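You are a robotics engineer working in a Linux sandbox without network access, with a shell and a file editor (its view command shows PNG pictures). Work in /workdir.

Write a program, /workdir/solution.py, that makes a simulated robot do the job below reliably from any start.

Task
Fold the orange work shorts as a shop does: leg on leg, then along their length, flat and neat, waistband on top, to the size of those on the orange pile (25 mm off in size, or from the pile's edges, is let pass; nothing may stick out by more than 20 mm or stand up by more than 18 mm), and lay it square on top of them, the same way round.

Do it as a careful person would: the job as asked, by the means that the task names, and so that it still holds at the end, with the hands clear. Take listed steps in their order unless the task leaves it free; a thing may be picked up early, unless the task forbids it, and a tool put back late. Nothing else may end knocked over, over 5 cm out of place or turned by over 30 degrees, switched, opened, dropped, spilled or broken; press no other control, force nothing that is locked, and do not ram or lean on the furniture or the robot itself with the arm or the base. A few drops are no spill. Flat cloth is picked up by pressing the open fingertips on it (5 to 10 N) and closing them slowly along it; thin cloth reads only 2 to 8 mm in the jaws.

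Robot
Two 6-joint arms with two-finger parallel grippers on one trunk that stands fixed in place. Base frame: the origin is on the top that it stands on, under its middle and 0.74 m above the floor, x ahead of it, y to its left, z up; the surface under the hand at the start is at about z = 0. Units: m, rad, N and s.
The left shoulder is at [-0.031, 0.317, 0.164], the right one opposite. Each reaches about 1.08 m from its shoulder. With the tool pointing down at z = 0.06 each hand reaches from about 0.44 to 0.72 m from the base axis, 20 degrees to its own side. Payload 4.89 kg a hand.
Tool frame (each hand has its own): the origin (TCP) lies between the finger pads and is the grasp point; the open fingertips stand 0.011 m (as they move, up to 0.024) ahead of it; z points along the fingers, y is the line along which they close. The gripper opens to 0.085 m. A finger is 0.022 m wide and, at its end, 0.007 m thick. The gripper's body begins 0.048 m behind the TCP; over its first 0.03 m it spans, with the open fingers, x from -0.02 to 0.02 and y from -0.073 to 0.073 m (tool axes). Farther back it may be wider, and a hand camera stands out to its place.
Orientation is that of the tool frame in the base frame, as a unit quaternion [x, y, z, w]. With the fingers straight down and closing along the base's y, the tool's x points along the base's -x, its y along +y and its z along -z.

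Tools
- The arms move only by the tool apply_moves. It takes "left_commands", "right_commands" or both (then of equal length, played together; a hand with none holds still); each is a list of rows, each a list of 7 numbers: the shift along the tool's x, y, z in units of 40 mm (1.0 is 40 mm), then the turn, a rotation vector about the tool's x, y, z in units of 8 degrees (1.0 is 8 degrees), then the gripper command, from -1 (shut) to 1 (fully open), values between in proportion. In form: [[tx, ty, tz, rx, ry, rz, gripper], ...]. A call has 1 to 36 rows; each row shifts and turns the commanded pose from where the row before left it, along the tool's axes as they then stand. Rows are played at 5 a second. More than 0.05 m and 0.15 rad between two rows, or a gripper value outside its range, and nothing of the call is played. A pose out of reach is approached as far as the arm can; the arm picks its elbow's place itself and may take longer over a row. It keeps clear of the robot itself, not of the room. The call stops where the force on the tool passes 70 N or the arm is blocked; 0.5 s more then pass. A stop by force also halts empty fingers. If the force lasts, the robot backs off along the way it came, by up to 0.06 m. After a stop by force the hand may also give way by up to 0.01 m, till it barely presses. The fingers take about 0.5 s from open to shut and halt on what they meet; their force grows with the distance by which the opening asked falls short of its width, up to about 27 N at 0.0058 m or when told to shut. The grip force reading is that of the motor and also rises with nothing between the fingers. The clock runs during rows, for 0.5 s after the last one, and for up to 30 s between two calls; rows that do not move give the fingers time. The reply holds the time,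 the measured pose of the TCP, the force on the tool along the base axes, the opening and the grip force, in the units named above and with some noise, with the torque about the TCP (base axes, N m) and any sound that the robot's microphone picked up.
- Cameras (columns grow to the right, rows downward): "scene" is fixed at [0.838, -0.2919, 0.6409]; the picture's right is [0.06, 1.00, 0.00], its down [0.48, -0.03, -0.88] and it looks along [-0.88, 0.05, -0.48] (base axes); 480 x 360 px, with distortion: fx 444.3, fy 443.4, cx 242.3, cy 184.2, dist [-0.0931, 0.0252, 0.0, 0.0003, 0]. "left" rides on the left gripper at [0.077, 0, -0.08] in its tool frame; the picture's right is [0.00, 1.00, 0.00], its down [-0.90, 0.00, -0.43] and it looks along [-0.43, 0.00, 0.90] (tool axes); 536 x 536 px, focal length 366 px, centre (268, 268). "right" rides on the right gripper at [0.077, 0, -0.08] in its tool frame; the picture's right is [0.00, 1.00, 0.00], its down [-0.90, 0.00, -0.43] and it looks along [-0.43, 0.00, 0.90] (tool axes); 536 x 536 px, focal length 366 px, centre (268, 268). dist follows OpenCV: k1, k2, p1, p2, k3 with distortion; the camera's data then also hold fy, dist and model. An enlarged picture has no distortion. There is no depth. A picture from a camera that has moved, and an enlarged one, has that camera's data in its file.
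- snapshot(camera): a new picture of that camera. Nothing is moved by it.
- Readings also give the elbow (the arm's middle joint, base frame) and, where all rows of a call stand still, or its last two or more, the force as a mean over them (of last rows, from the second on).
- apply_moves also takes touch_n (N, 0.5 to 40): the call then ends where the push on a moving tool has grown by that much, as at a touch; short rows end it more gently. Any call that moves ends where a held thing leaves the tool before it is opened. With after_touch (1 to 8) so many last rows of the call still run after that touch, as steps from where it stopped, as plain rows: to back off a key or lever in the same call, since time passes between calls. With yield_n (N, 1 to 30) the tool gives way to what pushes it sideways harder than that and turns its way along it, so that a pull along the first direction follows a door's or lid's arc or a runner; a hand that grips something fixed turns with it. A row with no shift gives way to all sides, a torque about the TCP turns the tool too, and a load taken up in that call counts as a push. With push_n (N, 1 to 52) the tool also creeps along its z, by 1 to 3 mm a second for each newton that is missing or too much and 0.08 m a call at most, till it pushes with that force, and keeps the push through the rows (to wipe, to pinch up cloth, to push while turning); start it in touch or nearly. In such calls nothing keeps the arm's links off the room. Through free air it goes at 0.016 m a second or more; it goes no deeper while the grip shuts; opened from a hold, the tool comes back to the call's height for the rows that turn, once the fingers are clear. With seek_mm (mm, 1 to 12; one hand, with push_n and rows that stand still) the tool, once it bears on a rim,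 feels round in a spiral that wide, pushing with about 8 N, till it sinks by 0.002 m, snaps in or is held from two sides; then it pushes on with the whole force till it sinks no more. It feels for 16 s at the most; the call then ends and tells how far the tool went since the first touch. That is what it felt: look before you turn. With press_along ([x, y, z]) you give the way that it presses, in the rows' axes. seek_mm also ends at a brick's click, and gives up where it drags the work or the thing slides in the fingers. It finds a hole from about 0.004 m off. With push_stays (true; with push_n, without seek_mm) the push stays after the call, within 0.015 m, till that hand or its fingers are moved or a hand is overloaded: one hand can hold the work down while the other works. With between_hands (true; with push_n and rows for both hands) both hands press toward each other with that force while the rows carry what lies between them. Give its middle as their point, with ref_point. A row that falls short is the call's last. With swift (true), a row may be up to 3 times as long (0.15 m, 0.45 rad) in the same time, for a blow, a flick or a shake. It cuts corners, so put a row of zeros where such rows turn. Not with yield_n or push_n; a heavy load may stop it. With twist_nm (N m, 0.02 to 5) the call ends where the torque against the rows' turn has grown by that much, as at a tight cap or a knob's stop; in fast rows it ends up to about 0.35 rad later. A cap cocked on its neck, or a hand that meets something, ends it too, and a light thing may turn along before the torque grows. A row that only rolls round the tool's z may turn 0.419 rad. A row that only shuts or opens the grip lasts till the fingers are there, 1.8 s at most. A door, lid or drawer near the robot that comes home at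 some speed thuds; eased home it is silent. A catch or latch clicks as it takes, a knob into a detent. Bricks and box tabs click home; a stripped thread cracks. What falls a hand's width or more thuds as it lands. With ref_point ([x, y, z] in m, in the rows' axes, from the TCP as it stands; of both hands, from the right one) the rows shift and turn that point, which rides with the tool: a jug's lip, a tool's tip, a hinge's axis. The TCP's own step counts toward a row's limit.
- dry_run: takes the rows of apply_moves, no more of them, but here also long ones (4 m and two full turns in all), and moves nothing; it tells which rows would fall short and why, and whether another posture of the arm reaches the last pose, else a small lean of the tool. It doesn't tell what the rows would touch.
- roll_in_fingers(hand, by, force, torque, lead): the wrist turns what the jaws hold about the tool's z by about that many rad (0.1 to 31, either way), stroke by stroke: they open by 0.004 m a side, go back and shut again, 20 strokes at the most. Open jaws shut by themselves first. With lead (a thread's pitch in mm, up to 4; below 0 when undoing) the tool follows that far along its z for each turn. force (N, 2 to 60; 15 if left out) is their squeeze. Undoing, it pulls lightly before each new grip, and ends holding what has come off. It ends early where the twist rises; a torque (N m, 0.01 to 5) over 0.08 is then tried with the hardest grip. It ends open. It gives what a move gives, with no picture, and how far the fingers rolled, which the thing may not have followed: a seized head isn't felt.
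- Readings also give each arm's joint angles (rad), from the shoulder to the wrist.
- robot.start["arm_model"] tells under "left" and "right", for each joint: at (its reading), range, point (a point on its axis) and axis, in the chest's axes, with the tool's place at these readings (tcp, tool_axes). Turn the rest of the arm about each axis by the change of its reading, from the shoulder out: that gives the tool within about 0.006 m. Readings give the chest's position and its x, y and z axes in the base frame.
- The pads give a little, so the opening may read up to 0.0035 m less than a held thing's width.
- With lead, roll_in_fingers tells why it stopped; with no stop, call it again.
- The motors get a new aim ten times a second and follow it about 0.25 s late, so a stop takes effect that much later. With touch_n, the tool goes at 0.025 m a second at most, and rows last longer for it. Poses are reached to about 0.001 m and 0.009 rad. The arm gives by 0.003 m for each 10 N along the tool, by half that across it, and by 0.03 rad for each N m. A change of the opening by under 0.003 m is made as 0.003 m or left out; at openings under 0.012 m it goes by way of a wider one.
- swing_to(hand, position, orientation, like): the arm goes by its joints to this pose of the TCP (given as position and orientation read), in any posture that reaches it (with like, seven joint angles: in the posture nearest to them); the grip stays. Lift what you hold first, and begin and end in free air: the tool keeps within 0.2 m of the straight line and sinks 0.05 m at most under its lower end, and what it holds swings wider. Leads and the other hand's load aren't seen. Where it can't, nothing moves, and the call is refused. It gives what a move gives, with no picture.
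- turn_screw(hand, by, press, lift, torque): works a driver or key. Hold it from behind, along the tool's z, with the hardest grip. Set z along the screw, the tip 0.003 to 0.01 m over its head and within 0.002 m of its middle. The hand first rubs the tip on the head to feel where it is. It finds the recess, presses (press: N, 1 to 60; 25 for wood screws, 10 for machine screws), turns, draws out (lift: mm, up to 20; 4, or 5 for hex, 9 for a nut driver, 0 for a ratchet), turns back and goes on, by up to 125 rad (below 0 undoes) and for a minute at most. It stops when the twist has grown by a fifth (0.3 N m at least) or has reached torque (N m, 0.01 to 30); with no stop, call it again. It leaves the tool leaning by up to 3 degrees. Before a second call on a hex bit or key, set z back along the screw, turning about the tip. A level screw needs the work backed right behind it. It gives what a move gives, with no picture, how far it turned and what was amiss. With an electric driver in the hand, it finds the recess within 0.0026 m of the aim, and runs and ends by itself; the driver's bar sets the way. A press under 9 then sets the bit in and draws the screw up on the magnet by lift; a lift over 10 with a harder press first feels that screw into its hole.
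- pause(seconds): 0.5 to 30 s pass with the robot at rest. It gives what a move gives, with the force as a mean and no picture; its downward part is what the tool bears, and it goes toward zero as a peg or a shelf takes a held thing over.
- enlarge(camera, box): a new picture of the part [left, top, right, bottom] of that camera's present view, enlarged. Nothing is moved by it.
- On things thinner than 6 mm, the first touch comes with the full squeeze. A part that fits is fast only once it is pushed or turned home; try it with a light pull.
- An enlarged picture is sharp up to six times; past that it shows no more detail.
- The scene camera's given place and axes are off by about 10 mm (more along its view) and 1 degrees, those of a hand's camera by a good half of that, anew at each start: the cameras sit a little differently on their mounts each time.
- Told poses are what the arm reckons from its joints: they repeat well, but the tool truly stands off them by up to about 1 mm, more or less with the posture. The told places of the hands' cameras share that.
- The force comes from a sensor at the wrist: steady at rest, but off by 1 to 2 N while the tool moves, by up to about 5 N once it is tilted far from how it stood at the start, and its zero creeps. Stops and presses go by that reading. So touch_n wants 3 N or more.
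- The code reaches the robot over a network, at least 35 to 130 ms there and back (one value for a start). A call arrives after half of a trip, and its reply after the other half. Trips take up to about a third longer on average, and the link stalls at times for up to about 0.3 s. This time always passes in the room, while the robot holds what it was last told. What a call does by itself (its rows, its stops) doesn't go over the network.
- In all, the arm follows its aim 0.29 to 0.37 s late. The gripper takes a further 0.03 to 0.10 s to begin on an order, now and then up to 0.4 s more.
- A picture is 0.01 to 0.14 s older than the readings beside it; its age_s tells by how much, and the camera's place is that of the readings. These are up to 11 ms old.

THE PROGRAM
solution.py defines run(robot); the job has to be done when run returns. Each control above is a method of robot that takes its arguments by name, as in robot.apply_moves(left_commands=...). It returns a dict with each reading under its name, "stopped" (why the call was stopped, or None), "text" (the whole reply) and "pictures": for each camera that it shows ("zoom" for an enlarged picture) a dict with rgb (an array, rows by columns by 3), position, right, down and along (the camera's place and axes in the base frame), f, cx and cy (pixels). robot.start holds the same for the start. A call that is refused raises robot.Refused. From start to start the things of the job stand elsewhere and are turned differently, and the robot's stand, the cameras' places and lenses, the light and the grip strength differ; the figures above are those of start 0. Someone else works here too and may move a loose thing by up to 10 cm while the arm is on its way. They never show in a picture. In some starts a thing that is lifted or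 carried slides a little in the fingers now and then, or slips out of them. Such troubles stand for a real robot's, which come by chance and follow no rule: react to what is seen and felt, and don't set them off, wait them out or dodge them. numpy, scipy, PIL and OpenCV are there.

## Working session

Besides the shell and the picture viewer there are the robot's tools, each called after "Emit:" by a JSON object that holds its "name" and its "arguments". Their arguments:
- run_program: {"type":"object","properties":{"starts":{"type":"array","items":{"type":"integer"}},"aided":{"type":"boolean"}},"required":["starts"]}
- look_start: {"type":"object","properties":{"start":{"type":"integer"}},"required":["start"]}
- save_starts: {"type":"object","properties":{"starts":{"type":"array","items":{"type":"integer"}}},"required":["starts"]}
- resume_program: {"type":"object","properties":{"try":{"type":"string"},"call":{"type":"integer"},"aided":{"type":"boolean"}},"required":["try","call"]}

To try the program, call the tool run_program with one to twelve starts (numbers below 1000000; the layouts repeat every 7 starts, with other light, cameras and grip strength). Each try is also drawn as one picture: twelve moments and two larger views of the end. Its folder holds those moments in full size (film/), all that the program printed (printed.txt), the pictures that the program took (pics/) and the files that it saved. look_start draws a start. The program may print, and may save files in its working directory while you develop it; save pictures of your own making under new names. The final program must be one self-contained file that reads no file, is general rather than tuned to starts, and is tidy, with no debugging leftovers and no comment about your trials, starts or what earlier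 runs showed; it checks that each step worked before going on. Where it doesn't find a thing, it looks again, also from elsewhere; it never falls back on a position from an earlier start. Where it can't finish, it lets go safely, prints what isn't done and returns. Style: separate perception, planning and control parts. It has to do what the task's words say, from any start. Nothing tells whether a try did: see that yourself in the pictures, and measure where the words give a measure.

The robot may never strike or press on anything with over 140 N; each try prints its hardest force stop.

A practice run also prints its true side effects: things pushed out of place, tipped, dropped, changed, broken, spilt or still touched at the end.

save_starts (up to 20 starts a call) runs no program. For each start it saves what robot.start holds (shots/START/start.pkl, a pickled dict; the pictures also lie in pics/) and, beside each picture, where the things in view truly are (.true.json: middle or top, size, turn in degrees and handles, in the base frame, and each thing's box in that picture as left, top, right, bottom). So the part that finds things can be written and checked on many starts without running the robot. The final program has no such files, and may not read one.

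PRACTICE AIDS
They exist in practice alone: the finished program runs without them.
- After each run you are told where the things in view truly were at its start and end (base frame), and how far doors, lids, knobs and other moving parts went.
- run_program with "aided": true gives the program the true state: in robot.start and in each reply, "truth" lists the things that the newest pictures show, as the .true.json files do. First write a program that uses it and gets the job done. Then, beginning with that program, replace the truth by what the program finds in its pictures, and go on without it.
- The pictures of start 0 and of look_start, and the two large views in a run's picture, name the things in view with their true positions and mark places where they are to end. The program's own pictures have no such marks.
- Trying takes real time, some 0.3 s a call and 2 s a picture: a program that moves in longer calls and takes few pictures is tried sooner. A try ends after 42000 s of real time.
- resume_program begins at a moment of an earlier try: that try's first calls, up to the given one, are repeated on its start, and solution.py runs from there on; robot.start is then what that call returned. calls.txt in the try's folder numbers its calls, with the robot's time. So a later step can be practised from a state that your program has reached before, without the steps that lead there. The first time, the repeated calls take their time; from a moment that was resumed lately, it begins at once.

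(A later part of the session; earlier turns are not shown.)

```bash
cd /workdir; cat dev/shape.py dev/job.py
```

```text
def left_of(vector):
    return np.array([-vector[1], vector[0]])


def along_line(corners, step=0.01):
    corners = np.asarray(corners, float)
    run = np.r_[0, np.cumsum(np.linalg.norm(np.diff(corners, axis=0), axis=1))]
    return np.stack([np.interp(np.arange(0, run[-1], step), run, column) for column in corners.T], 1)


# Outlines in the shorts' own axes: u across from the centre seam, v down from the waist edge.
SEAM = np.array([(0.181, 0), (0.183, 0.036), (0.211, 0.086), (0.242, 0.15), (0.263, 0.22), (0.271, 0.28),
                 (0.286, 0.32), (0.29, 0.48)])
BODY_SHAPE = along_line(np.r_[SEAM[6::-1] * (-1, 1), SEAM[:7]])
WAIST_SHAPE = along_line(np.r_[SEAM[3::-1] * (-1, 1), SEAM[:4]])
STRIP_SHAPE = along_line(np.r_[[(0.03, 0.48), (0, 0.29), (0, 0)], SEAM, [(0.03, 0.48)]])
PILE_SHAPE = along_line([(0, 0.266), (0, 0), (0.19, 0), (0.19, 0.04), (0.205, 0.066), (0.284, 0.066), (0.3, 0.076),
                         (0.3, 0.226), (0.266, 0.266), (0, 0.266)])


class Frame:
    """Where a pair of shorts lies: the middle of its waist edge, and the bearing from there to the legs."""

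    def __init__(self, origin, angle):
        self.origin, self.angle = np.array(origin, float), float(angle)
        self.v = heading(angle)
        self.u = left_of(self.v)

    def at(self, uv):
        return self.origin + np.asarray(uv, float) @ np.array([self.u, self.v])

    def own(self, xy):
        return (np.asarray(xy, float) - self.origin) @ np.array([self.u, self.v]).T


class Patch:
    """One piece of orange cloth, seen from above."""

    def __init__(self, mask, grid):
        self.grid, self.mask = grid, mask.astype(np.uint8)
        self.points = np.stack([grid.x[mask], grid.y[mask]], 1)
        self.area = len(self.points) * grid.step ** 2
        contours = cv2.findContours(self.mask, cv2.RETR_EXTERNAL, cv2.CHAIN_APPROX_NONE)[0]
        self.contour = max(contours, key=len)
        self.rim = grid.xy(self.contour[:, 0])
        self.field = grid.step * (ndimage.distance_transform_edt(~mask) - ndimage.distance_transform_edt(mask))

    def outside(self, xy):
        """How far these points lie outside the cloth (below 0 inside it)."""
        return ndimage.map_coordinates(self.field, np.moveaxis(self.grid.cells(xy)[..., ::-1], -1, 0), order=1, mode='nearest')

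    def fit(self, shape, angles=range(0, 360, 5)):
        """The frame that lays `shape` best on the rim, and the share of the shape that it then meets."""
        tries = []
        for angle in angles:
            frame = Frame((0, 0), angle)
            own = frame.own(self.rim)
            across = np.arange(own[:, 0].min() - shape[:, 0].min() - 0.03, own[:, 0].max() - shape[:, 0].max() + 0.03, 0.01)
            origins = np.array([frame.at((u, own[:, 1].min() + v)) for u in across for v in (0.003, 0.015)])
            if len(origins):
                costs = np.minimum(np.abs(self.outside(origins[:, None] + frame.at(shape))), 0.02).mean(1)
                tries.append((costs.min(), *origins[costs.argmin()], angle / 300))
        if not tries:
            return None, 0.0

        def misfit(x):
            return self.outside(Frame(x[:2], x[2] * 300).at(shape))
        fits = [least_squares(misfit, start[1:], loss='cauchy', f_scale=0.004, diff_step=1e-3, max_nfev=25) for start in sorted(tries)[:4]]
        best = min(fits, key=lambda fit: fit.cost)
        return Frame(best.x[:2], wrap(best.x[2] * 300)), float(np.mean(np.abs(best.fun) < 0.008))

    def span(self, frame, v):
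        """The least and the greatest u of the cloth on the line v."""
        own = frame.own(self.points)
        row = own[np.abs(own[:, 1] - v) < 0.004, 0]
        return (row.min(), row.max()) if len(row) else (0.0, 0.0)

    def inner_hems(self, frame, margin=0.035):
        """The crotch, and the two sides of the gap between the legs, `margin` above the hems."""
        defects = cv2.convexityDefects(self.contour, np.sort(cv2.convexHull(self.contour, returnPoints=False), axis=0))
        for first, last, deepest, depth in sorted([] if defects is None else defects[:, 0], key=lambda d: -d[3]):
            crotch = self.rim[deepest]
            u, v = frame.own(crotch)
            if depth / 256 * self.grid.step > 0.08 and abs(u) < 0.07 and 0.22 < v < 0.42:
                count, sides = len(self.rim), []
                down = unit(crotch - frame.origin)
                for step, end in ((-1, first), (1, last)):
                    edge = self.rim[(deepest + step * np.arange(1 + (step * (end - deepest)) % count)) % count]
                    reach = (edge - frame.origin) @ down
                    hem = reach[np.abs((edge - crotch) @ left_of(down)) < 0.09].max()
                    sides.append(edge[np.argmax(reach > hem - margin)])
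                return crotch, sorted(sides, key=lambda side: side @ frame.u)
        return None


def patches(views, grid=BENCH, z=0.004):
    """The pieces of orange cloth in view, largest first."""
    count, labels, stats, _ = cv2.connectedComponentsWithStats(footprint(views, grid, z))
    sizes = stats[1:, cv2.CC_STAT_AREA] * grid.step ** 2
    return [Patch(labels == 1 + i, grid) for i in np.argsort(-sizes) if sizes[i] > 0.01]
REST = {h: [pose()] for h in HANDS}
class Job:
    def __init__(s, robot):
        s.robot = robot; s.arms = Arms(robot); s.errors = {h: np.zeros(6) for h in HANDS}
    def look(s, hand):
        return View(s.robot.snapshot(camera=hand)['pictures'][hand], hand, s.arms.gap(hand)).corrected(s.errors[hand])
    def both(s): return [s.look(h) for h in HANDS]
    def zooms(s, view, size=170):
        m = cv2.morphologyEx((orange(view.rgb) & (view.clear() > 0)).astype(np.uint8), cv2.MORPH_OPEN, np.ones((5, 5), np.uint8)); m[400:] = 0
        n, l, st, _ = cv2.connectedComponentsWithStats(m)
        if n < 2: return
        k = 1 + np.argmax(st[1:, 4]); x, y, w, h = st[k, :4]; m = l == k
        for v in np.linspace(max(0, min(y - 5, 536 - size)), min(536 - size, max(0, y + h + 5 - size)), int(np.ceil((h + 10) / size))):
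            for u in np.linspace(max(0, min(x - 5, 536 - size)), min(536 - size, max(0, x + w + 5 - size)), int(np.ceil((w + 10) / size))):
                if m[int(v):int(v) + size, int(u):int(u) + size].sum() > 300: s.robot.enlarge(camera=view.hand, box=[int(u), int(v), int(u) + size, int(v) + size])
    def survey(s):
        a = s.arms; views = []
        a.move({h: pose(z=0.41, gap=OPEN) for h in HANDS}, ease=0)
        a.move({'left': pose((0.35, 0.2), 0.29, 40), 'right': pose((0.25, -0.62), 0.47, -90)}, 0.6, then=REST); views += s.both()
        a.move({'left': pose((0.33, 0.22), 0.24, -20), 'right': pose((0.36, -0.3), 0.26, 0)}, 0.6, then=REST); views += s.both()
        a.move({h: pose((0.33, 0.22 * SIDE[h]), 0.49, -90 * SIDE[h]) for h in HANDS}, 0.6, then=REST); views += s.both()
        s.errors = mount_errors(views); log('calib', mount_errors.info[0]); pickle.dump(s.errors, open('errors.pkl', 'wb'))
        return [v.corrected(s.errors[v.hand]) for v in views]
    def pinch(s, spots, gap=0.07, z=0.0, via=None, lean=None):
        a = s.arms; rows = {}
        for h, (xy, yaw) in spots.items():
            rows[h] = [pose(z=z + d) for d in (0.03, 0.01, 0, 0)]
            rows[h] += [pose(xy + 0.0015 * k * heading(yaw), gap=g) for g, k in zip(np.linspace(gap, 0, 5)[1:], (1, -1, 1, -1))] + [pose(xy)]
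        if a.move({h: (via or {}).get(h, []) + [pose(xy, 0.062 + z, yaw, (lean or {}).get(h, (0, 0)), gap)] for h, (xy, yaw) in spots.items()}, 0.5, then=rows): return False
        return all(a.gap(h) > 0.001 for h in spots)
    def release_rows(s, z=0.004, gap=0.045):
        return [pose(z=z + 0.004), pose(z=z, gap=gap / 2), pose(gap=gap), pose(), pose(z=z + 0.03), pose(z=z + 0.07)]
    def overview(s, zoom=False, label='', y=0.0, x=0.35, via=None):
        s.arms.move({h: (via or {}).get(h, []) + [pose((x, y + 0.15 * SIDE[h]), 0.45, -90 * SIDE[h], (0, 0), OPEN)] for h in HANDS}, 0.6, then=REST)
        log('OVER', label); views = s.both()
        if zoom:
            for v in views: s.zooms(v)
        return views
    def tip(s, views, direction, y0=-0.45, x0=0.12):
        m = footprint(views); m[(BENCH.y < y0) | (BENCH.x < x0)] = 0
        tip, inward = far_tip(blob_points(m), np.array(direction, float))
        C = s.robot.corners(); d = np.linalg.norm(C - np.r_[tip, 0], axis=1); i = int(np.argmin(d))
        log('TIP', tip, round(bearing(inward)), 'HHWW'[i] + str(i), round(d[i], 3))
        return tip, inward, i
    def stretch(s, most, force=5):
        a = s.arms; line = a.aim['left'][:3] - a.aim['right'][:3]; d = np.linalg.norm(line)
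        a.move({h: pose(*np.split(a.aim[h][:3] + SIDE[h] * unit(line) * max(most - d, 0.002) / 2, [2])) for h in HANDS}, 0.12, ease=0, touch_n=force)
        d = np.linalg.norm(a.aim['left'][:3] - a.aim['right'][:3]); log('SPAN', round(d, 3)); return d
    def shake(s, hands, dx=0.04):
        a = s.arms
        a.play({h: [pose(a.aim[h][:2] + (k * dx, 0)) for k in (-1, -1, 0, 0, -1, -1, 0, 0, 0)] for h in hands})
    def scene(s, label): log('SCENE', label); s.robot.snapshot(camera='scene')
def yaw_near(yaw, hand): return -90 * SIDE[hand] + wrap(yaw + 90 * SIDE[hand])
def chain(*steps): return {h: [st[h] for st in steps] for h in steps[0]}
def pair(x, y, z, half, **kw): return {h: pose((x, y + SIDE[h] * half), z, **kw) for h in HANDS}
def left_of(v): return np.array([-v[1], v[0]])
def to_waistband(job, xy, z, yaw):
    a = job.arms
    if not job.pinch({'right': (np.array(xy), yaw)}, OPEN, z, {'right': [pose(xy, 0.28, yaw)]}): return
    a.move({'right': [pose((0.26, -0.14), 0.28), pose((0.33, -0.03), 0.68, 90, (0, 25)), pose((0.35, -0.075), 0.56, lean=(0, 15)), pose((0.41, -0.56), 0.2, lean=(0, 0))],
            'left': [pose(), pose((0.36, 0.35), 0.41), pose(), pose((0.36, 0.0), 0.35)]}, 0.45, then=REST)
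    tip, inward, i = job.tip([job.look('left')], (0, 1))
    if not job.pinch({'left': (tip + 0.025 * inward, yaw_near(bearing(inward), 'left'))}): return
    a.move({'right': [pose((0.43, -0.46), 0.14), pose(z=0.19, gap=OPEN), pose(z=0.34), pose((0.38, -0.35), 0.41), pose(), pose((0.36, 0.0), 0.35)],
            'left': [pose(), pose(), pose((0.34, -0.02), 0.28, -90), pose((0.32, 0.006), 0.73, lean=(0, -35)), pose((0.33, 0.07), 0.655, lean=(0, -25)), pose((0.38, 0.70), 0.236, lean=(0, 0))]}, 0.45, then=REST)
    tip, inward, i = job.tip([job.look('right')], (0, -1))
    H = job.robot.corners()[:2, :2]; H = H[np.argmin(H[:, 1])]
    if np.linalg.norm(H - tip) > 0.04: tip = H - 0.01 * inward
    if not job.pinch({'right': (tip + 0.025 * inward, yaw_near(bearing(inward), 'right'))}): return
    a.move({'left': [pose((0.40, 0.55), 0.43), pose((0.49, 0.305), 0.52, -90)], 'right': [pose((0.40, 0.02), 0.28), pose((0.49, -0.305), 0.52, 90)]}, 0.45, then=REST)
    half = 0.307
    job.scene('HH')
    a.move(chain(pair(0.53, 0, 0.476, half), pair(0.52, 0, 0.406, half), pair(0.21, 0, 0.236, half), pair(0.17, 0, 0.176, 0.2)), 0.3,
           then={h: [pose(z=0.2, gap=OPEN), pose(z=0.22), pose(z=0.25)] for h in HANDS})
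    return True
```

```bash
cd /workdir; cat dev/e10.py
```

```text
from collections import namedtuple
Grip = namedtuple('Grip', 'xy yaw lean gap z', defaults=((0, 0), 0.06, 0.0))
TABLE = Grid(-0.2, 0.57, -1.04, 0.1, 0.002)
BASE = {h: np.array([0.06, 0.42 * SIDE[h]]) for h in HANDS}
class Mishap(Exception): pass
def roomy(hand, xy, lean=(0, 0)):
    lean = np.array(lean, float); lean[0] = max(lean[0], min(22, (xy[0] - 0.5) * 450)) if xy[0] > 0.5 else lean[0]
    wrist = np.array(xy) - 0.27 * np.sin(np.radians(lean)) - BASE[hand]
    return lean - unit(wrist) * np.degrees(max(0, 0.285 - np.linalg.norm(wrist)) / 0.27)
def scoop(edge, inward, yaw, bite=0.022, lean=(0, 0), z=0.0):
    gap = bite + 0.016
    return Grip(edge + (bite - gap / 2) * inward, yaw + wrap(bearing(inward) + 90 - yaw, 180), lean, gap, z)
def pinch(job, grips, via=None):
    a = job.arms; rows = {}; paths = {}
    for h, g in grips.items():
        paths[h] = (via or {}).get(h, []) + [pose(g.xy, g.z + 0.062, g.yaw, roomy(h, g.xy, g.lean), g.gap)]
        rows[h] = [pose(z=g.z + d) for d in (0.03, 0.01, 0, 0)]
        rows[h] += [pose(g.xy + 0.0015 * k * heading(g.yaw), gap=w) for w, k in zip(np.linspace(g.gap, 0, 5)[1:], (1, -1, 1, -1))] + [pose(g.xy)]
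    carry(job, paths, 0.5, then=rows)
def carry(job, paths, speed, held=None, **kw):
    trouble = job.arms.move(paths, speed, **kw)
    if trouble and 'touch_n' not in kw: raise Mishap(trouble)
    for h in HANDS:
        if job.arms.aim[h][6] == 0 and job.arms.gap(h) < 0.0008: raise Mishap(f'{h} is empty')
def let_go(job, z, away, gap, then=None):
    a = job.arms
    a.play({h: [pose(z=z + 0.004), pose(z=z, gap=gap / 2), pose(gap=gap), pose(), pose(a.aim[h][:2] + away[h] / 2, z + 0.002), pose(a.aim[h][:2] + away[h], z + 0.01), pose(z=z + 0.04), pose(a.aim[h][:2] + away[h] + (then[h] if then else 0), z + 0.075)] for h in HANDS})
    log('LETGO'); job.both()
def drop(job):
    a = job.arms
    a.play({h: [pose(gap=0.05), pose(), pose(z=a.aim[h][2] + 0.04), pose(z=a.aim[h][2] + 0.08)] for h in HANDS})
    a.move({h: [pose(z=max(a.aim[h][2], 0.36))] for h in HANDS}, 0.4)
TRAIL = {'right': [pose((0.33, -0.03), 0.68, 90, (0, 25)), pose((0.35, -0.075), 0.56, lean=(0, 15)), pose((0.41, -0.56), 0.2, lean=(0, 0))],
         'left': [pose((0.32, 0.006), 0.73, -90, (0, -35)), pose((0.33, 0.07), 0.655, lean=(0, -25)), pose((0.38, 0.70), 0.236, lean=(0, 0))]}
def untangle(job, views):
    a = job.arms; cloth = patches(views, z=0.015)[0]; inner = cloth.points[cloth.outside(cloth.points) < -0.033]
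    spot = inner[np.argmin(np.linalg.norm(inner - (0.33, 0), axis=1))] if cloth.area < 0.07 else None
    if spot is None:
        tip, inward = far_tip(cloth.points[(cloth.points[:, 0] > 0.12) & (cloth.points[:, 0] < 0.5)], np.array([0, -1.0])); spot = tip + 0.03 * inward
    log('GRASP', spot, cloth.area)
    a.move({'left': pose((0.36, 0.3), 0.42, -90, (0, 0), OPEN)}, 0.6)
    pinch(job, {'right': Grip(spot, 90, (0, 0), OPEN, 0.003 if cloth.area < 0.07 else 0)}, {'right': [pose(spot, 0.28, 90, roomy('right', spot))]})
    carry(job, {'right': [pose(a.aim['right'][:2] * 0.4 + (0.2, -0.08), 0.28), *TRAIL['right']], 'left': [pose(), pose((0.36, 0.35), 0.41), pose(), pose((0.36, 0.0), 0.35)]}, 0.45, then=REST)
    tip, inward, i = job.tip([job.look('left')], (0, 1))
    pinch(job, {'left': Grip(tip + 0.025 * inward, yaw_near(bearing(inward), 'left'), (0, 0), 0.07)})
    carry(job, {'right': [pose((0.43, -0.46), 0.14), pose(z=0.19, gap=OPEN), pose(z=0.34), pose((0.38, -0.35), 0.41), pose(), pose((0.36, 0.0), 0.35)],
                'left': [pose(), pose(), pose((0.34, -0.02), 0.28, -90, (0, 0)), *TRAIL['left']]}, 0.45, then=REST)
    tip, inward, i = job.tip([job.look('right')], (0, -1))
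    pinch(job, {'right': Grip(tip + 0.025 * inward, yaw_near(bearing(inward), 'right'), (0, 0), 0.07)})
    carry(job, {'left': [pose((0.40, 0.55), 0.43), pose((0.49, 0.27), 0.52, -90)], 'right': [pose((0.40, 0.02), 0.28), pose((0.49, -0.27), 0.52, 90, (0, 0))]}, 0.45)
    half = job.stretch(0.63, 3) / 2 - 0.005
    carry(job, chain(pair(0.53, 0, 0.476, half), pair(0.52, 0, 0.406, half), pair(0.21, 0, 0.236, half), pair(0.17, 0, 0.176, 0.2)), 0.3,
           then={h: [pose(z=0.2, gap=OPEN), pose(z=0.22), pose(z=0.25)] for h in HANDS})
def spread(job, patch, F, k):
    a = job.arms; grips = {}; ends = patch.span(F, 0.025); sign = 1 if F.u[1] > 0 else -1
    for h in HANDS:
        s = SIDE[h] * sign; u = np.clip(ends[s > 0], -0.185, 0.185)
        grips[h] = scoop(F.at((u, 0.027)), -s * F.u, 0) if k % 2 else Grip(F.at((u - s * 0.02, 0.036)), yaw_near(bearing(-s * F.u), h), gap=0.045)
    pinch(job, grips)
    half = np.linalg.norm(grips['left'].xy - grips['right'].xy) / 2 - 0.015 * (k % 2)
    carry(job, chain({h: pose(g.xy + SIDE[h] * np.array([0, -0.015 * (k % 2)]), 0.1) for h, g in grips.items()}, {h: pose((0.45, SIDE[h] * half), 0.53, 0 if k % 2 else -90 * SIDE[h], (0, 0)) for h in HANDS}), 0.4)
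    half = (job.stretch(0.39, 4) - 0.008) / 2; job.shake(HANDS); log('HANG'); job.both()
    end = {h: pose((0.135, SIDE[h] * half - 0.005), 0.016, lean=(0, 10 * SIDE[h])) for h in HANDS}
    carry(job, chain(pair(0.545, -0.005, 0.50, half), pair(0.55, -0.005, 0.44, half), pair(0.33, -0.005, 0.245, half), end), 0.3)
    let_go(job, 0.005, {h: np.array([-0.01, 0.012 * SIDE[h]] if k % 2 else [-0.03, 0.0]) for h in HANDS}, 0.04)
def flatness(patch):
    F, score = patch.fit(BODY_SHAPE, range(-30, 31, 5))
    if F is None: return None, 1
    short = np.array([np.interp(v, *SEAM.T[::-1]) - np.array(patch.span(F, v)) * (-1, 1) for v in (0.025, 0.15, 0.22, 0.28, 0.34)])
    found = patch.inner_hems(F); crotch = F.own(found[0]) if found else np.zeros(2)
    log('FLAT', F.origin, round(F.angle, 1), round(score, 2), 'short', short.ravel(), 'crotch', crotch)
    return F, max(short.max(), 0.288 - crotch[1])
def valley(job, patch, F, k):
    a = job.arms; vs = dict(zip(('right', 'left'), ((0.027, 0.33), (0.027, 0.38), (0.10, 0.38))[k % 3])); bite = (0.018, 0.026)[k // 6]
    grips, paths = {}, {}
    for h, v in vs.items():
        lo, hi = patch.span(F, v); lean = (-12 if v < 0.05 else -2, 0) if h == 'right' else (5, 0)
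        inward = F.u
        grips[h] = scoop(F.at((lo, v)), inward, 180 if h == 'right' else 0, bite, lean)
        start, goal = F.at((lo + bite, v)), F.at((hi - bite - 0.008, v)); r = np.linalg.norm(goal - start) / 2
        paths[h] = [pose(p := start + (goal - start) * (1 - np.cos(t)) / 2, 0.014 + 0.85 * r * np.sin(t), lean=(lean[0], (22 if h == 'right' else -30) * t / np.pi)) for t in np.linspace(0, np.pi, 9)[1:]]
    pinch(job, grips, {'right': [pose((0.2, -0.2), 0.3, 150)], 'left': [pose((0.46, 0.0), 0.33, -20)]})
    carry(job, paths, 0.25)
    let_go(job, 0.008, {'left': 0.035 * F.u, 'right': 0.012 * F.u}, 0.04, {'left': (0, 0), 'right': (0.01, -0.03)})
def box(F): return F.at((0.1535, 0.134)), wrap(F.angle + 180)
def find_pile(job, xy, yaw, via=()):
    a = job.arms; a.move({'right': [*via, pose(xy, 0.45, yaw, (0, 0), OPEN)]}, 0.6, then={'right': [pose()]})
    return pile_in([job.look('right')], job)
def pile_in(views, job):
    F, score = max((p.fit(PILE_SHAPE) for p in patches(views, TABLE, 0.026)[:2]), key=lambda f: f[1]); log('PILE', *box(F), round(score, 2), job.robot.pile and (job.robot.pile['centre'], job.robot.pile['yaw'] + 90))
    return F
def shove(job, start, goal, turn, half, offset, yaw, lean, z=0.006):
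    """start, goal: centre and bearing of the pile; turn: which way it is pushed"""
    a = job.arms
    def at(t, back, z):
        centre = start[0] + t * (goal[0] - start[0]); angle = start[1] + t * (goal[1] - start[1]); way = heading(angle + turn)
        xy = centre - (half + 0.011 + back) * way + offset * left_of(way)
        return pose(xy, z, angle + yaw, roomy('right', xy, lean * way) , OPEN)
    a.move({'right': [at(0, 0.02, 0.2), at(0, 0.02, 0.07)]}, 0.5, then={'right': [at(0, 0.02, 0.03), at(0, 0.02, z), pose()]})
    a.move({'right': [at(t, 0, z) for t in np.linspace(0, 1, 6)]}, 0.2, then={'right': [pose(), pose(), at(1, 0.012, z + 0.003), at(1, 0.02, 0.04), at(1, 0.02, 0.1)]})
def fetch(job, park_y):
    F = find_pile(job, (0.25, -0.62), -90, [pose((0.38, -0.2), 0.4, -60)]); home = box(F)
    lane = np.array([0.355, home[0][1] + (0.355 - home[0][0]) * np.tan(np.radians(home[1] / 2))]), 0.0
    shove(job, home, lane, 0, 0.139, 0, 0, 0)
    F = find_pile(job, (0.36, -0.62), -90, [pose(z=0.2)])
    shove(job, box(F), (np.array([0.36, park_y]), 0.0), 90, 0.1585, -0.015, -90, 5)
    return home, find_pile(job, (0.37, park_y + 0.04), -90, [pose(z=0.2)])
def hang_and_lay(job, grips, inner, target, level, k, label):
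    """grips on the fold line; `inner` is the hand at the centre fold; target: the frame of the packet to be"""
    a = job.arms; outer = OTHER[inner]; line = grips[outer].xy - grips[inner].xy
    width = np.linalg.norm(line) + 0.002; middle = np.mean([g.xy for g in grips.values()], 0); a0 = bearing(line); a1 = a0 + wrap(bearing(target.u) - a0)
    def bar(xy, z, angle, lean=0):
        places = {inner: xy - width / 2 * heading(angle), outer: xy + width / 2 * heading(angle)}
        return {h: pose(p, z, angle, roomy(h, p, lean * target.v)) for h, p in places.items()}
    def over(v, z, lean=0): return bar(target.at((0.03 + width / 2, v)), z + level, a1, lean)
    start = target.at((0.03 + width / 2, 0)); half_way = (middle + start) / 2; half_way[0] = min(half_way[0], 0.4)
    carry(job, chain({h: pose(z=0.15) for h in HANDS}, bar(middle, 0.33, a0), bar(half_way, 0.35, (a0 + a1) / 2), over(0.0, 0.32)), 0.3, then=REST)
    log('HANG'); job.both(); job.scene(label)
    tilt = -20 * ((k // 2) % 2)
    carry(job, chain(over(-0.03, 0.27), over(0.117, 0.16), over(0.257, 0.02, tilt)), 0.25)
    let_go(job, level + 0.01, {h: 0.025 * target.v for h in HANDS}, 0.05)
def centre_edge(patch, F, top, bottom):
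    """Turns the frame so that u = 0 runs along the centre fold, and v = 0 along the waist edge."""
    vs = np.linspace(top, bottom, 8); slope, offset = np.polyfit(vs, [patch.span(F, v)[0] for v in vs], 1)
    G = Frame(F.at((offset, 0)), bearing(F.v + slope * F.u)); own = G.own(patch.points)
    return Frame(G.at((0, np.mean([own[np.abs(own[:, 0] - u) < 0.004, 1].min() for u in (0.03, 0.07, 0.11, 0.14)]))), G.angle)
def put_back(job, pile, home):
    lane = np.array([0.335, home[0][1] + (0.335 - home[0][0]) * np.tan(np.radians(home[1] / 2))]), 0.0
    shove(job, box(pile), lane, -90, 0.1585, 0, -90, 10, 0.008)
    F = find_pile(job, (0.36, -0.62), -90, [pose(z=0.2)])
    shove(job, box(F), home, 180, 0.139, -0.015, 0, 4, 0.008)
    find_pile(job, (0.2, -0.62), -90, [pose(z=0.25)]); log('OVER pile'); job.zooms(job.look('right')); job.scene('end'); log('END', job.robot.truth, job.robot.pile)
def measure(job, F, label):
    T = job.robot.truth; log(label, 'H,W,C', F.own(np.r_[job.robot.corners()[:, :2], [T['neck'][:2]]]).ravel(), 'top', T['top_z'], {k: v for k, v in T.items() if k in ('size', 'open')})
def run(robot):
    robot = Spy(robot); job = Job(robot); a = job.arms; k = start_no() % 12
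    views = job.survey(); tangles = lays = 0; flat = None
    while flat is None:
        try:
            patch = patches(views)[0]; F, score = patch.fit(WAIST_SHAPE); log('WAIST', F and F.origin, F and F.angle, score)
            if score < 0.68 or abs(F.u[1]) < 0.6:
                tangles += 1
                if tangles > 2: return
                untangle(job, views); views = job.overview(False, 'HH'); continue
            lays += 1; spread(job, patch, F, k)
            views = job.overview(False, 'flat', x=0.32, via={h: [pose((0.2, 0.17 * SIDE[h]), 0.25)] for h in HANDS})
            patch = patches(views)[0]; F, error = flatness(patch)
            if error < (0.018, 0.025, 0.04)[lays - 1]: flat = F
            elif lays == 3: return
        except Mishap as e:
            log('MISHAP', e); drop(job); views = job.overview(False, 'after')
            if tangles + lays > 4: return
    try: rest(job, patch, flat, k)
    except Mishap as e: log('MISHAP', e); drop(job); job.overview(False, 'after')
def rest(job, patch, flat, k):
    a = job.arms
    valley(job, patch, flat, k)
    views = job.overview(True, 'half', 0.13, via={'right': [pose((0.22, 0.08), 0.3)], 'left': [pose((0.44, 0.33), 0.3)]})
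    strip = patches(views, z=0.008)[0]; F = centre_edge(strip, flat, 0.03, 0.25); log('STRIP', F.origin, F.angle, *[np.array(strip.span(F, v)) for v in (0.15, 0.28, 0.34, 0.44)]); measure(job, F, 'HALF')
    lo, hi = strip.span(F, 0.275); inset = (0.025, 0.035)[k % 2]
    grips = {'right': Grip(F.at((0.028, 0.278)), bearing(F.u), z=0.001), 'left': Grip(F.at((hi - inset, 0.278)), bearing(F.u), z=0.001)}
    pinch(job, grips, {'right': [pose(z=0.3, yaw=90)], 'left': [pose(z=0.3, yaw=90)]})
    target = Frame((0.245, 0.30), -90)
    hang_and_lay(job, grips, 'right', target, 0.0, k, 'cross')
    views = job.overview(True, 'packet', 0.17, x=0.38, via={'right': [pose((0.28, -0.05), 0.3)], 'left': [pose((0.48, 0.2), 0.33)]})
    packet = patches(views, z=0.012)[0]; F = centre_edge(packet, target, 0.03, 0.22); own = F.own(packet.points)
    log('PACKET', F.origin, F.angle, 'u', own[:, 0].min(), own[:, 0].max(), 'v', own[:, 1].min(), own[:, 1].max()); measure(job, F, 'FIRST')
    a.move({'left': pose((0.36, 0.36), 0.42)}, 0.6)
    home, pile = fetch(job, min(-0.14, packet.points[:, 1].min() - 0.2))
    hi = packet.span(F, own[:, 1].max() - 0.04)[1]; grips = {}
    for h, u in (('left', 0.03), ('right', hi - 0.035)):
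        edge = own[np.abs(own[:, 0] - u) < 0.008, 1].max(); grips[h] = scoop(F.at((u, edge)), -F.v, 0, (0.026, 0.036)[(k // 4) % 2], z=0.001)
    pinch(job, grips, {'left': [pose((0.28, 0.2), 0.3, 0)], 'right': [pose((0.47, -0.05), 0.3, 0)]})
    hang_and_lay(job, grips, 'left', pile, 0.032, k, 'second')
    job.overview(True, 'placed', box(pile)[0][1], x=0.38, via={h: [pose(z=0.25)] for h in HANDS}); measure(job, pile, 'PLACED')
    a.move({'left': pose((0.36, 0.42), 0.35), 'right': pose(z=0.35)}, 0.6)
    put_back(job, pile, home)
```

```bash
cd /workdir; cat dev/t10.py dev/fake.py dev/fake2.py dev/kin.py dev/ov.py dev/ovg.py dev/raw.py; ls runs/016_start79 runs/016_start79/pics | head -40
```

```text
exec(open('/workdir/dev/fake2.py').read())
for f in ('shape','job','stagea',os.environ.get('E','e10')): exec(open(f'/workdir/dev/{f}.py').read())
r=Fake(0); r.state['text']=''; r.state['stopped']=None
for h in HANDS: r.start['pictures'].setdefault(h,r.start['pictures']['scene'])
mount_errors=lambda v:{h:np.zeros(6) for h in HANDS}; mount_errors.info=[0]
pickle.dump=lambda *a:0
tips=iter([((0.42,-0.18),(0,-1),0),((0.42,0.14),(0,1),3)])
Job.tip=lambda s,*a,**k:[np.array(v) if i<2 else v for i,v in enumerate(next(tips))]
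Job.zooms=lambda *a:0
_st=Job.stretch; Job.stretch=lambda s,most,force=5:_st(s,most-0.05 if most<0.5 else most)
HALF=np.r_[[(0,0)],SEAM,[(0.045,0.48),(0,0.29)]]
M=[[np.array([(0,-0.25),(0.2,-0.2),(0.17,-0.07),(0,-0.1)])]]
def footprint(views,grid=BENCH,z=0):
    m=np.zeros(grid.x.shape,np.uint8)
    for p in (M[0] if grid is not TABLE else [PF[0].at(PILE_SHAPE)]): cv2.fillPoly(m,[grid.cells(p).round().astype(np.int32)],1)
    return m
def pf(c,th): F=Frame((0,0),th+180); return Frame(np.array(c)-F.at((0.1535,0.134)),th+180)
PF=[pf(eval(os.environ.get('P','[0.207,-0.688]')),float(os.environ.get('Y',6)))]
_sh=shove
def shove(job,start,goal,*a,**k): print('SHOVE'); _sh(job,start,goal,*a,**k); PF[0]=pf(*goal)
_ov=Job.overview; FL=[0,0]
def ov(s,z=False,label='',*a,**kw):
    if label=='HH': F=Frame((0.47,0),180); M[0]=[F.at(HALF),F.at(HALF*(-1,1))]
    if label=='flat':
        F=Frame((0.1,float(os.environ.get('FY',0))),float(os.environ.get('FA',0))); FL[0]=F; h=HALF*((0.85,1) if os.environ.get('RELAY') and FL[1]==0 else (1,1)); FL[1]+=1; M[0]=[F.at(h),F.at(HALF*(-1,1))]
    if label=='half': M[0]=[FL[0].at(HALF)]
    if label=='packet': M[0]=[Frame((0.245,0.30),-90).at([(0,0),(0.18,0),(0.2,0.07),(0.29,0.07),(0.275,0.268),(0,0.268)])]
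    return _ov(s,z,label,*a,**kw)
Job.overview=ov
def keep(s,r):
    if s.truth is None: s.truth=dict(centre=[0.3,0,0],neck=[0.47,0,0],own_corners=[[0.42,0.14,0]]*4,top_z=0)
Spy.keep=keep
run(r)
"""Kinematic stand-in for the robot: checks reach and clearance of a script without cloth."""
import sys,pickle,numpy as np,cv2
exec(open('/workdir/dev/lib.py').read()); exec(open('/workdir/dev/kin.py').read())
class Fake:
    class Refused(Exception): pass
    def __init__(s,start=0,reading=None):
        s.start=pickle.load(open(f'/workdir/shots/{start}/start.pkl','rb')); s.ch={h:Chain(s.start,h) for h in('left','right')}
        if reading: s.start.update(reading)
        s.q={h:joints(s.start,h) for h in s.ch}; s.state=dict(s.start); s.t=0; s.truth=None
    def apply_moves(s,left_commands=None,right_commands=None,**kw):
        cmd={h:c for h,c in(('left',left_commands),('right',right_commands)) if c}; n=len(next(iter(cmd.values())))
        pose={h:s.ch[h].fk(s.q[h])[:2] for h in cmd}; worst={}
        for k in range(n):
            for h in cmd:
                r=np.array(cmd[h][k]); p,R=pose[h]; lim=3 if kw.get('swift') else 1
                assert np.linalg.norm(r[:3])*0.04<=0.05*lim and (np.linalg.norm(r[3:6])*np.radians(8)<=0.15*lim or np.abs(r[:5]).max()<1e-3),r
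                pose[h]=(p+R@r[:3]*0.04,R@Rot.from_rotvec(r[3:6]*np.radians(8)).as_matrix())
                q,e=s.ch[h].ik(*pose[h],s.q[h]); dq=np.abs(q-s.q[h]).max(); s.q[h]=q
                B=s.ch[h].balls(q); g=room_gap(B); g['reach']=-e if e>0.002 else 1; g['self']=self_gap(B); g['dq']=0.35-dq if dq>0.35 else 1; g['sing']=abs(np.sin(q[4]))*0.15
                for a,b in g.items(): worst[h[0]+'.'+a]=min(worst.get(h[0]+'.'+a,(9,0)),(round(float(b),3),k))
                s.state[h+'_finger_gap']=round(0.0425*(r[6]+1),4)
            worst['pair']=min(worst.get('pair',(9,0)),(round(float(pair_gap(*(s.ch[h].balls(s.q[h]) for h in s.ch))),3),k))
        bad={k:v for k,v in worst.items() if v[0]<0.02}
        for h in s.ch:
            p,R=s.ch[h].fk(s.q[h])[:2]; s.state[h+'_position']=p.round(4).tolist(); s.state[h+'_orientation']=Rot.from_matrix(R).as_quat().tolist()
            s.state[h+'_joint angles']=np.insert(s.q[h],2,0).round(3).tolist()
        print('   q',*(s.q[h].round(2) for h in cmd),'  !!!! '+str(bad) if bad else '')
        s.t+=n*0.2+0.5; s.state['time']=s.t; s.state['truth']=s.truth
        return dict(s.state)
    def snapshot(s,camera): return dict(s.start)
    def enlarge(s,camera,box): return dict(pictures=dict(zoom=s.start['pictures'][camera]))
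    def pause(s,seconds): s.t+=seconds; return dict(s.state)
import sys,pickle,os
for f in ('head','dbg','move','see','kin'): exec(open(f'/workdir/dev/{f}.py').read())
_src=open('/workdir/dev/fake.py').read(); exec(_src[_src.index('class Fake'):].replace("print('   q',*(s.q[h].round(2) for h in cmd),'  !!!! '+str(bad) if bad else '')","bad={k:v for k,v in bad.items() if 'dq' not in k}; bad and print('  !!!! '+str(bad))").replace("s.state[h+'_finger_gap']=round(0.0425*(r[6]+1),4)","s.state[h+'_finger_gap']=max(0.003,round(0.0425*(r[6]+1),4))"))
Fake.start_text=''

_pg=pair_gap
def who(B,C):
    D=np.linalg.norm(B[:,None,:3]-C[None,:,:3],axis=2)-B[:,None,3]-C[None,:,3]; i,j=np.unravel_index(D.argmin(),D.shape); return i,j,B[i].round(2),C[j].round(2),D.min().round(3)
def pair_gap(B,C):
    g=_pg(B,C)
    if g<0.02 and len(B)==len(C) and os.environ.get('WHO'): print('   who',*who(B,C))
    return g
class Chain:
    """Forward and inverse kinematics of one arm, from the robot's own arm model."""
    def __init__(s, start, hand):
        m=start['arm_model'][hand]; use=[0,1,3,4,5,6]
        C=np.array(start['chest axes'],float).T; o=np.array(start['chest position'],float)
        s.q0=np.array(m['at'])[use]; s.lim=np.array(m['range'])[use]
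        s.pt=np.array(m['point'])[use]@C.T+o; s.ax=np.array(m['axis'])[use]@C.T
        s.ax/=np.linalg.norm(s.ax,axis=1)[:,None]
        s.tcp=C@m['tcp']+o; s.R0=Rot.from_matrix(C@np.array(m['tool_axes']).T).as_matrix()
        s.K=[np.array([[0,-a[2],a[1]],[a[2],0,-a[0]],[-a[1],a[0],0]]) for a in s.ax]
    def fk(s,q):
        R=np.eye(3); t=np.zeros(3); P=[];A=[]
        for i in range(6):
            P.append(R@s.pt[i]+t); A.append(R@s.ax[i]); d=q[i]-s.q0[i]; K=s.K[i]
            r=np.eye(3)+np.sin(d)*K+(1-np.cos(d))*K@K
            t=t+R@(s.pt[i]-r@s.pt[i]); R=R@r
        return R@s.tcp+t, R@s.R0, np.array(P), np.array(A)
    def ik(s,p,R,q,n=30):
        q=np.array(q,float)
        for _ in range(n):
            x,Q,P,A=s.fk(q); e=np.r_[p-x,0.3*cv2.Rodrigues(R@Q.T)[0].ravel()]
            if np.linalg.norm(e)<3e-4: break
            J=np.vstack([np.cross(A,x-P).T,0.3*A.T])
            d=J.T@np.linalg.solve(J@J.T+1e-4*np.eye(6),e)
            q=np.clip(q+d*min(1,0.3/np.abs(d).max()),s.lim[:,0],s.lim[:,1])
        return q,np.linalg.norm(e)
    def balls(s,q):
        x,R,P,A=s.fk(q); out=[]
        def cap(a,b,r,n): out.extend(np.r_[a+(b-a)*t,r] for t in np.linspace(0,1,n))
        side=(P[1]-P[0])/np.linalg.norm(P[1]-P[0])
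        cap(P[0]-[0,0,0.09],P[0],0.075,2); cap(P[0],P[1],0.05,3)
        cap(P[1],P[2],0.058,7); cap(P[2]+0.02*side,P[2]-0.131*side,0.065,3); cap(P[2]-0.131*side,P[3],0.048,8)
        cap(P[3]-0.01*side,P[4],0.055,3); cap(P[4],P[5],0.055,3); cap(P[5]-0.01*R[:,2],x-0.13*R[:,2],0.052,3)
        for l in ([0,0,-0.1,0.04],[0,0,-0.055,0.025],[0,0,-0.01,0.013],[0.077,0,-0.09,0.03],[0,0.05,-0.05,0.025],[0,-0.05,-0.05,0.025]):
            out.append(np.r_[x+R@l[:3],l[3]])
        return np.array(out)
def joints(reading,h): return np.array(reading[h+'_joint angles'])[[0,1,3,4,5,6]]
def room_gap(B):
    B=B[5:]
    dx=np.maximum(0.58-B[:,0],B[:,0]-0.66).clip(0); dz=(B[:,2]-0.28).clip(0)
    return dict(wall=(np.hypot(dx,dz)-B[:,3]).min(), table=(B[:,2]-B[:,3]).min()+0.012, pole=(np.hypot(B[:,0],B[:,1])-0.018-B[:,3]).min(), bracket=(np.linalg.norm((np.abs(B[:,:3]-[-0.02,0,0.06])-[0.098,0.03,0.045]).clip(0),axis=1)-B[:,3]).min())
def pair_gap(B,C): return (np.linalg.norm(B[:,None,:3]-C[None,:,:3],axis=2)-B[:,None,3]-C[None,:,3]).min()
def self_gap(B): return pair_gap(B[:12],B[29:])
exec(open('/workdir/dev/show.py').read())
def overs(run):
    L=open(run+'/log.txt').read().split('\n'); out={}
    for i,l in enumerate(L):
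        if l.startswith('OVER'):
            ks=[int(re.match(r'\[(\d+)\]',x)[1]) for x in L[i+1:i+3] if re.match(r'\[(\d+)\] snap',x)]
            out.setdefault(l.split()[1] if len(l.split())>1 else '',[]).append(ks)
    return out
if __name__=='__main__':
    rn,label=sys.argv[1],sys.argv[2]; ims=[]
    for run in sorted(glob.glob(f'/workdir/runs/{rn}_*'),key=lambda r:int(r.split('start')[1])):
        o=overs(run)
        for ks in o.get(label,[]):
            V=views(run);T=truths(run)
            ims.append(plan([V[k] for k in ks],T=T.get(ks[-1]),label=run.split('start')[1]+label))
    save(tile(ims,3 if len(ims)<10 else 4),'/workdir/pics/a.png')
exec(open('/workdir/dev/ov.py').read().split("if __name__")[0])
rn,label=sys.argv[1],sys.argv[2]; g=Grid(*eval(sys.argv[3])); ims=[]
for run in sorted(glob.glob(f'/workdir/runs/{rn}_*'),key=lambda r:int(r.split('start')[1])):
    if len(sys.argv)>4 and run.split('start')[1] not in sys.argv[4:]: continue
    o=overs(run)
    for ks in o.get(label,[]):
        V=views(run);T=truths(run); vs=[V[k] for k in ks]; k=ks[-1]+1
        while k in V and V.cam(k)=='zoom': vs.append(V[k]); k+=1
        ims.append(plan(vs,g,float(os.environ.get('Z',0.005)),T=T.get(ks[-1]),label=run.split('start')[1]+label))
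save(tile(ims,int(os.environ.get('C',4))),'/workdir/pics/a.png')
exec(open('/workdir/dev/ov.py').read().split("if __name__")[0])
# usage: raw.py run start:call,call ... [cols] [size]
rn=sys.argv[1]; ims=[]; cols=int(os.environ.get('C',4)); S=int(os.environ.get('S',400))
for a in sys.argv[2:]:
    s,ks=a.split(':'); V=views(f'/workdir/runs/{rn}_start{s}')
    for k in ks.split(','):
        f=dict.__getitem__(V,int(k))[0]; im=cv2.imread(f)[...,::-1]; im=cv2.resize(np.ascontiguousarray(im),(S,S*im.shape[0]//im.shape[1]),interpolation=cv2.INTER_AREA)
        o=np.zeros((S,S,3),np.uint8); o[:im.shape[0]]=im; cv2.putText(o,f'{s}:{k}',(3,14),0,0.5,(255,255,0),1); ims.append(o)
save(tile(ims,cols),'/workdir/pics/a.png')
runs/016_start79:
calls.txt
errors.pkl
film
film.png
log.txt
pics
printed.txt
solution.py

runs/016_start79/pics:
000_left.json
000_left.png
000_right.json
000_right.png
000_scene.json
000_scene.png
003_left.json
003_left.png
004_right.json
004_right.png
007_left.json
007_left.png
008_right.json
008_right.png
010_left.json
010_left.png
011_right.json
011_right.png
016_left.json
016_left.png
021_right.json
021_right.png
029_left.json
029_left.png
030_right.json
030_right.png
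037_left.json
037_left.png
038_right.json
```

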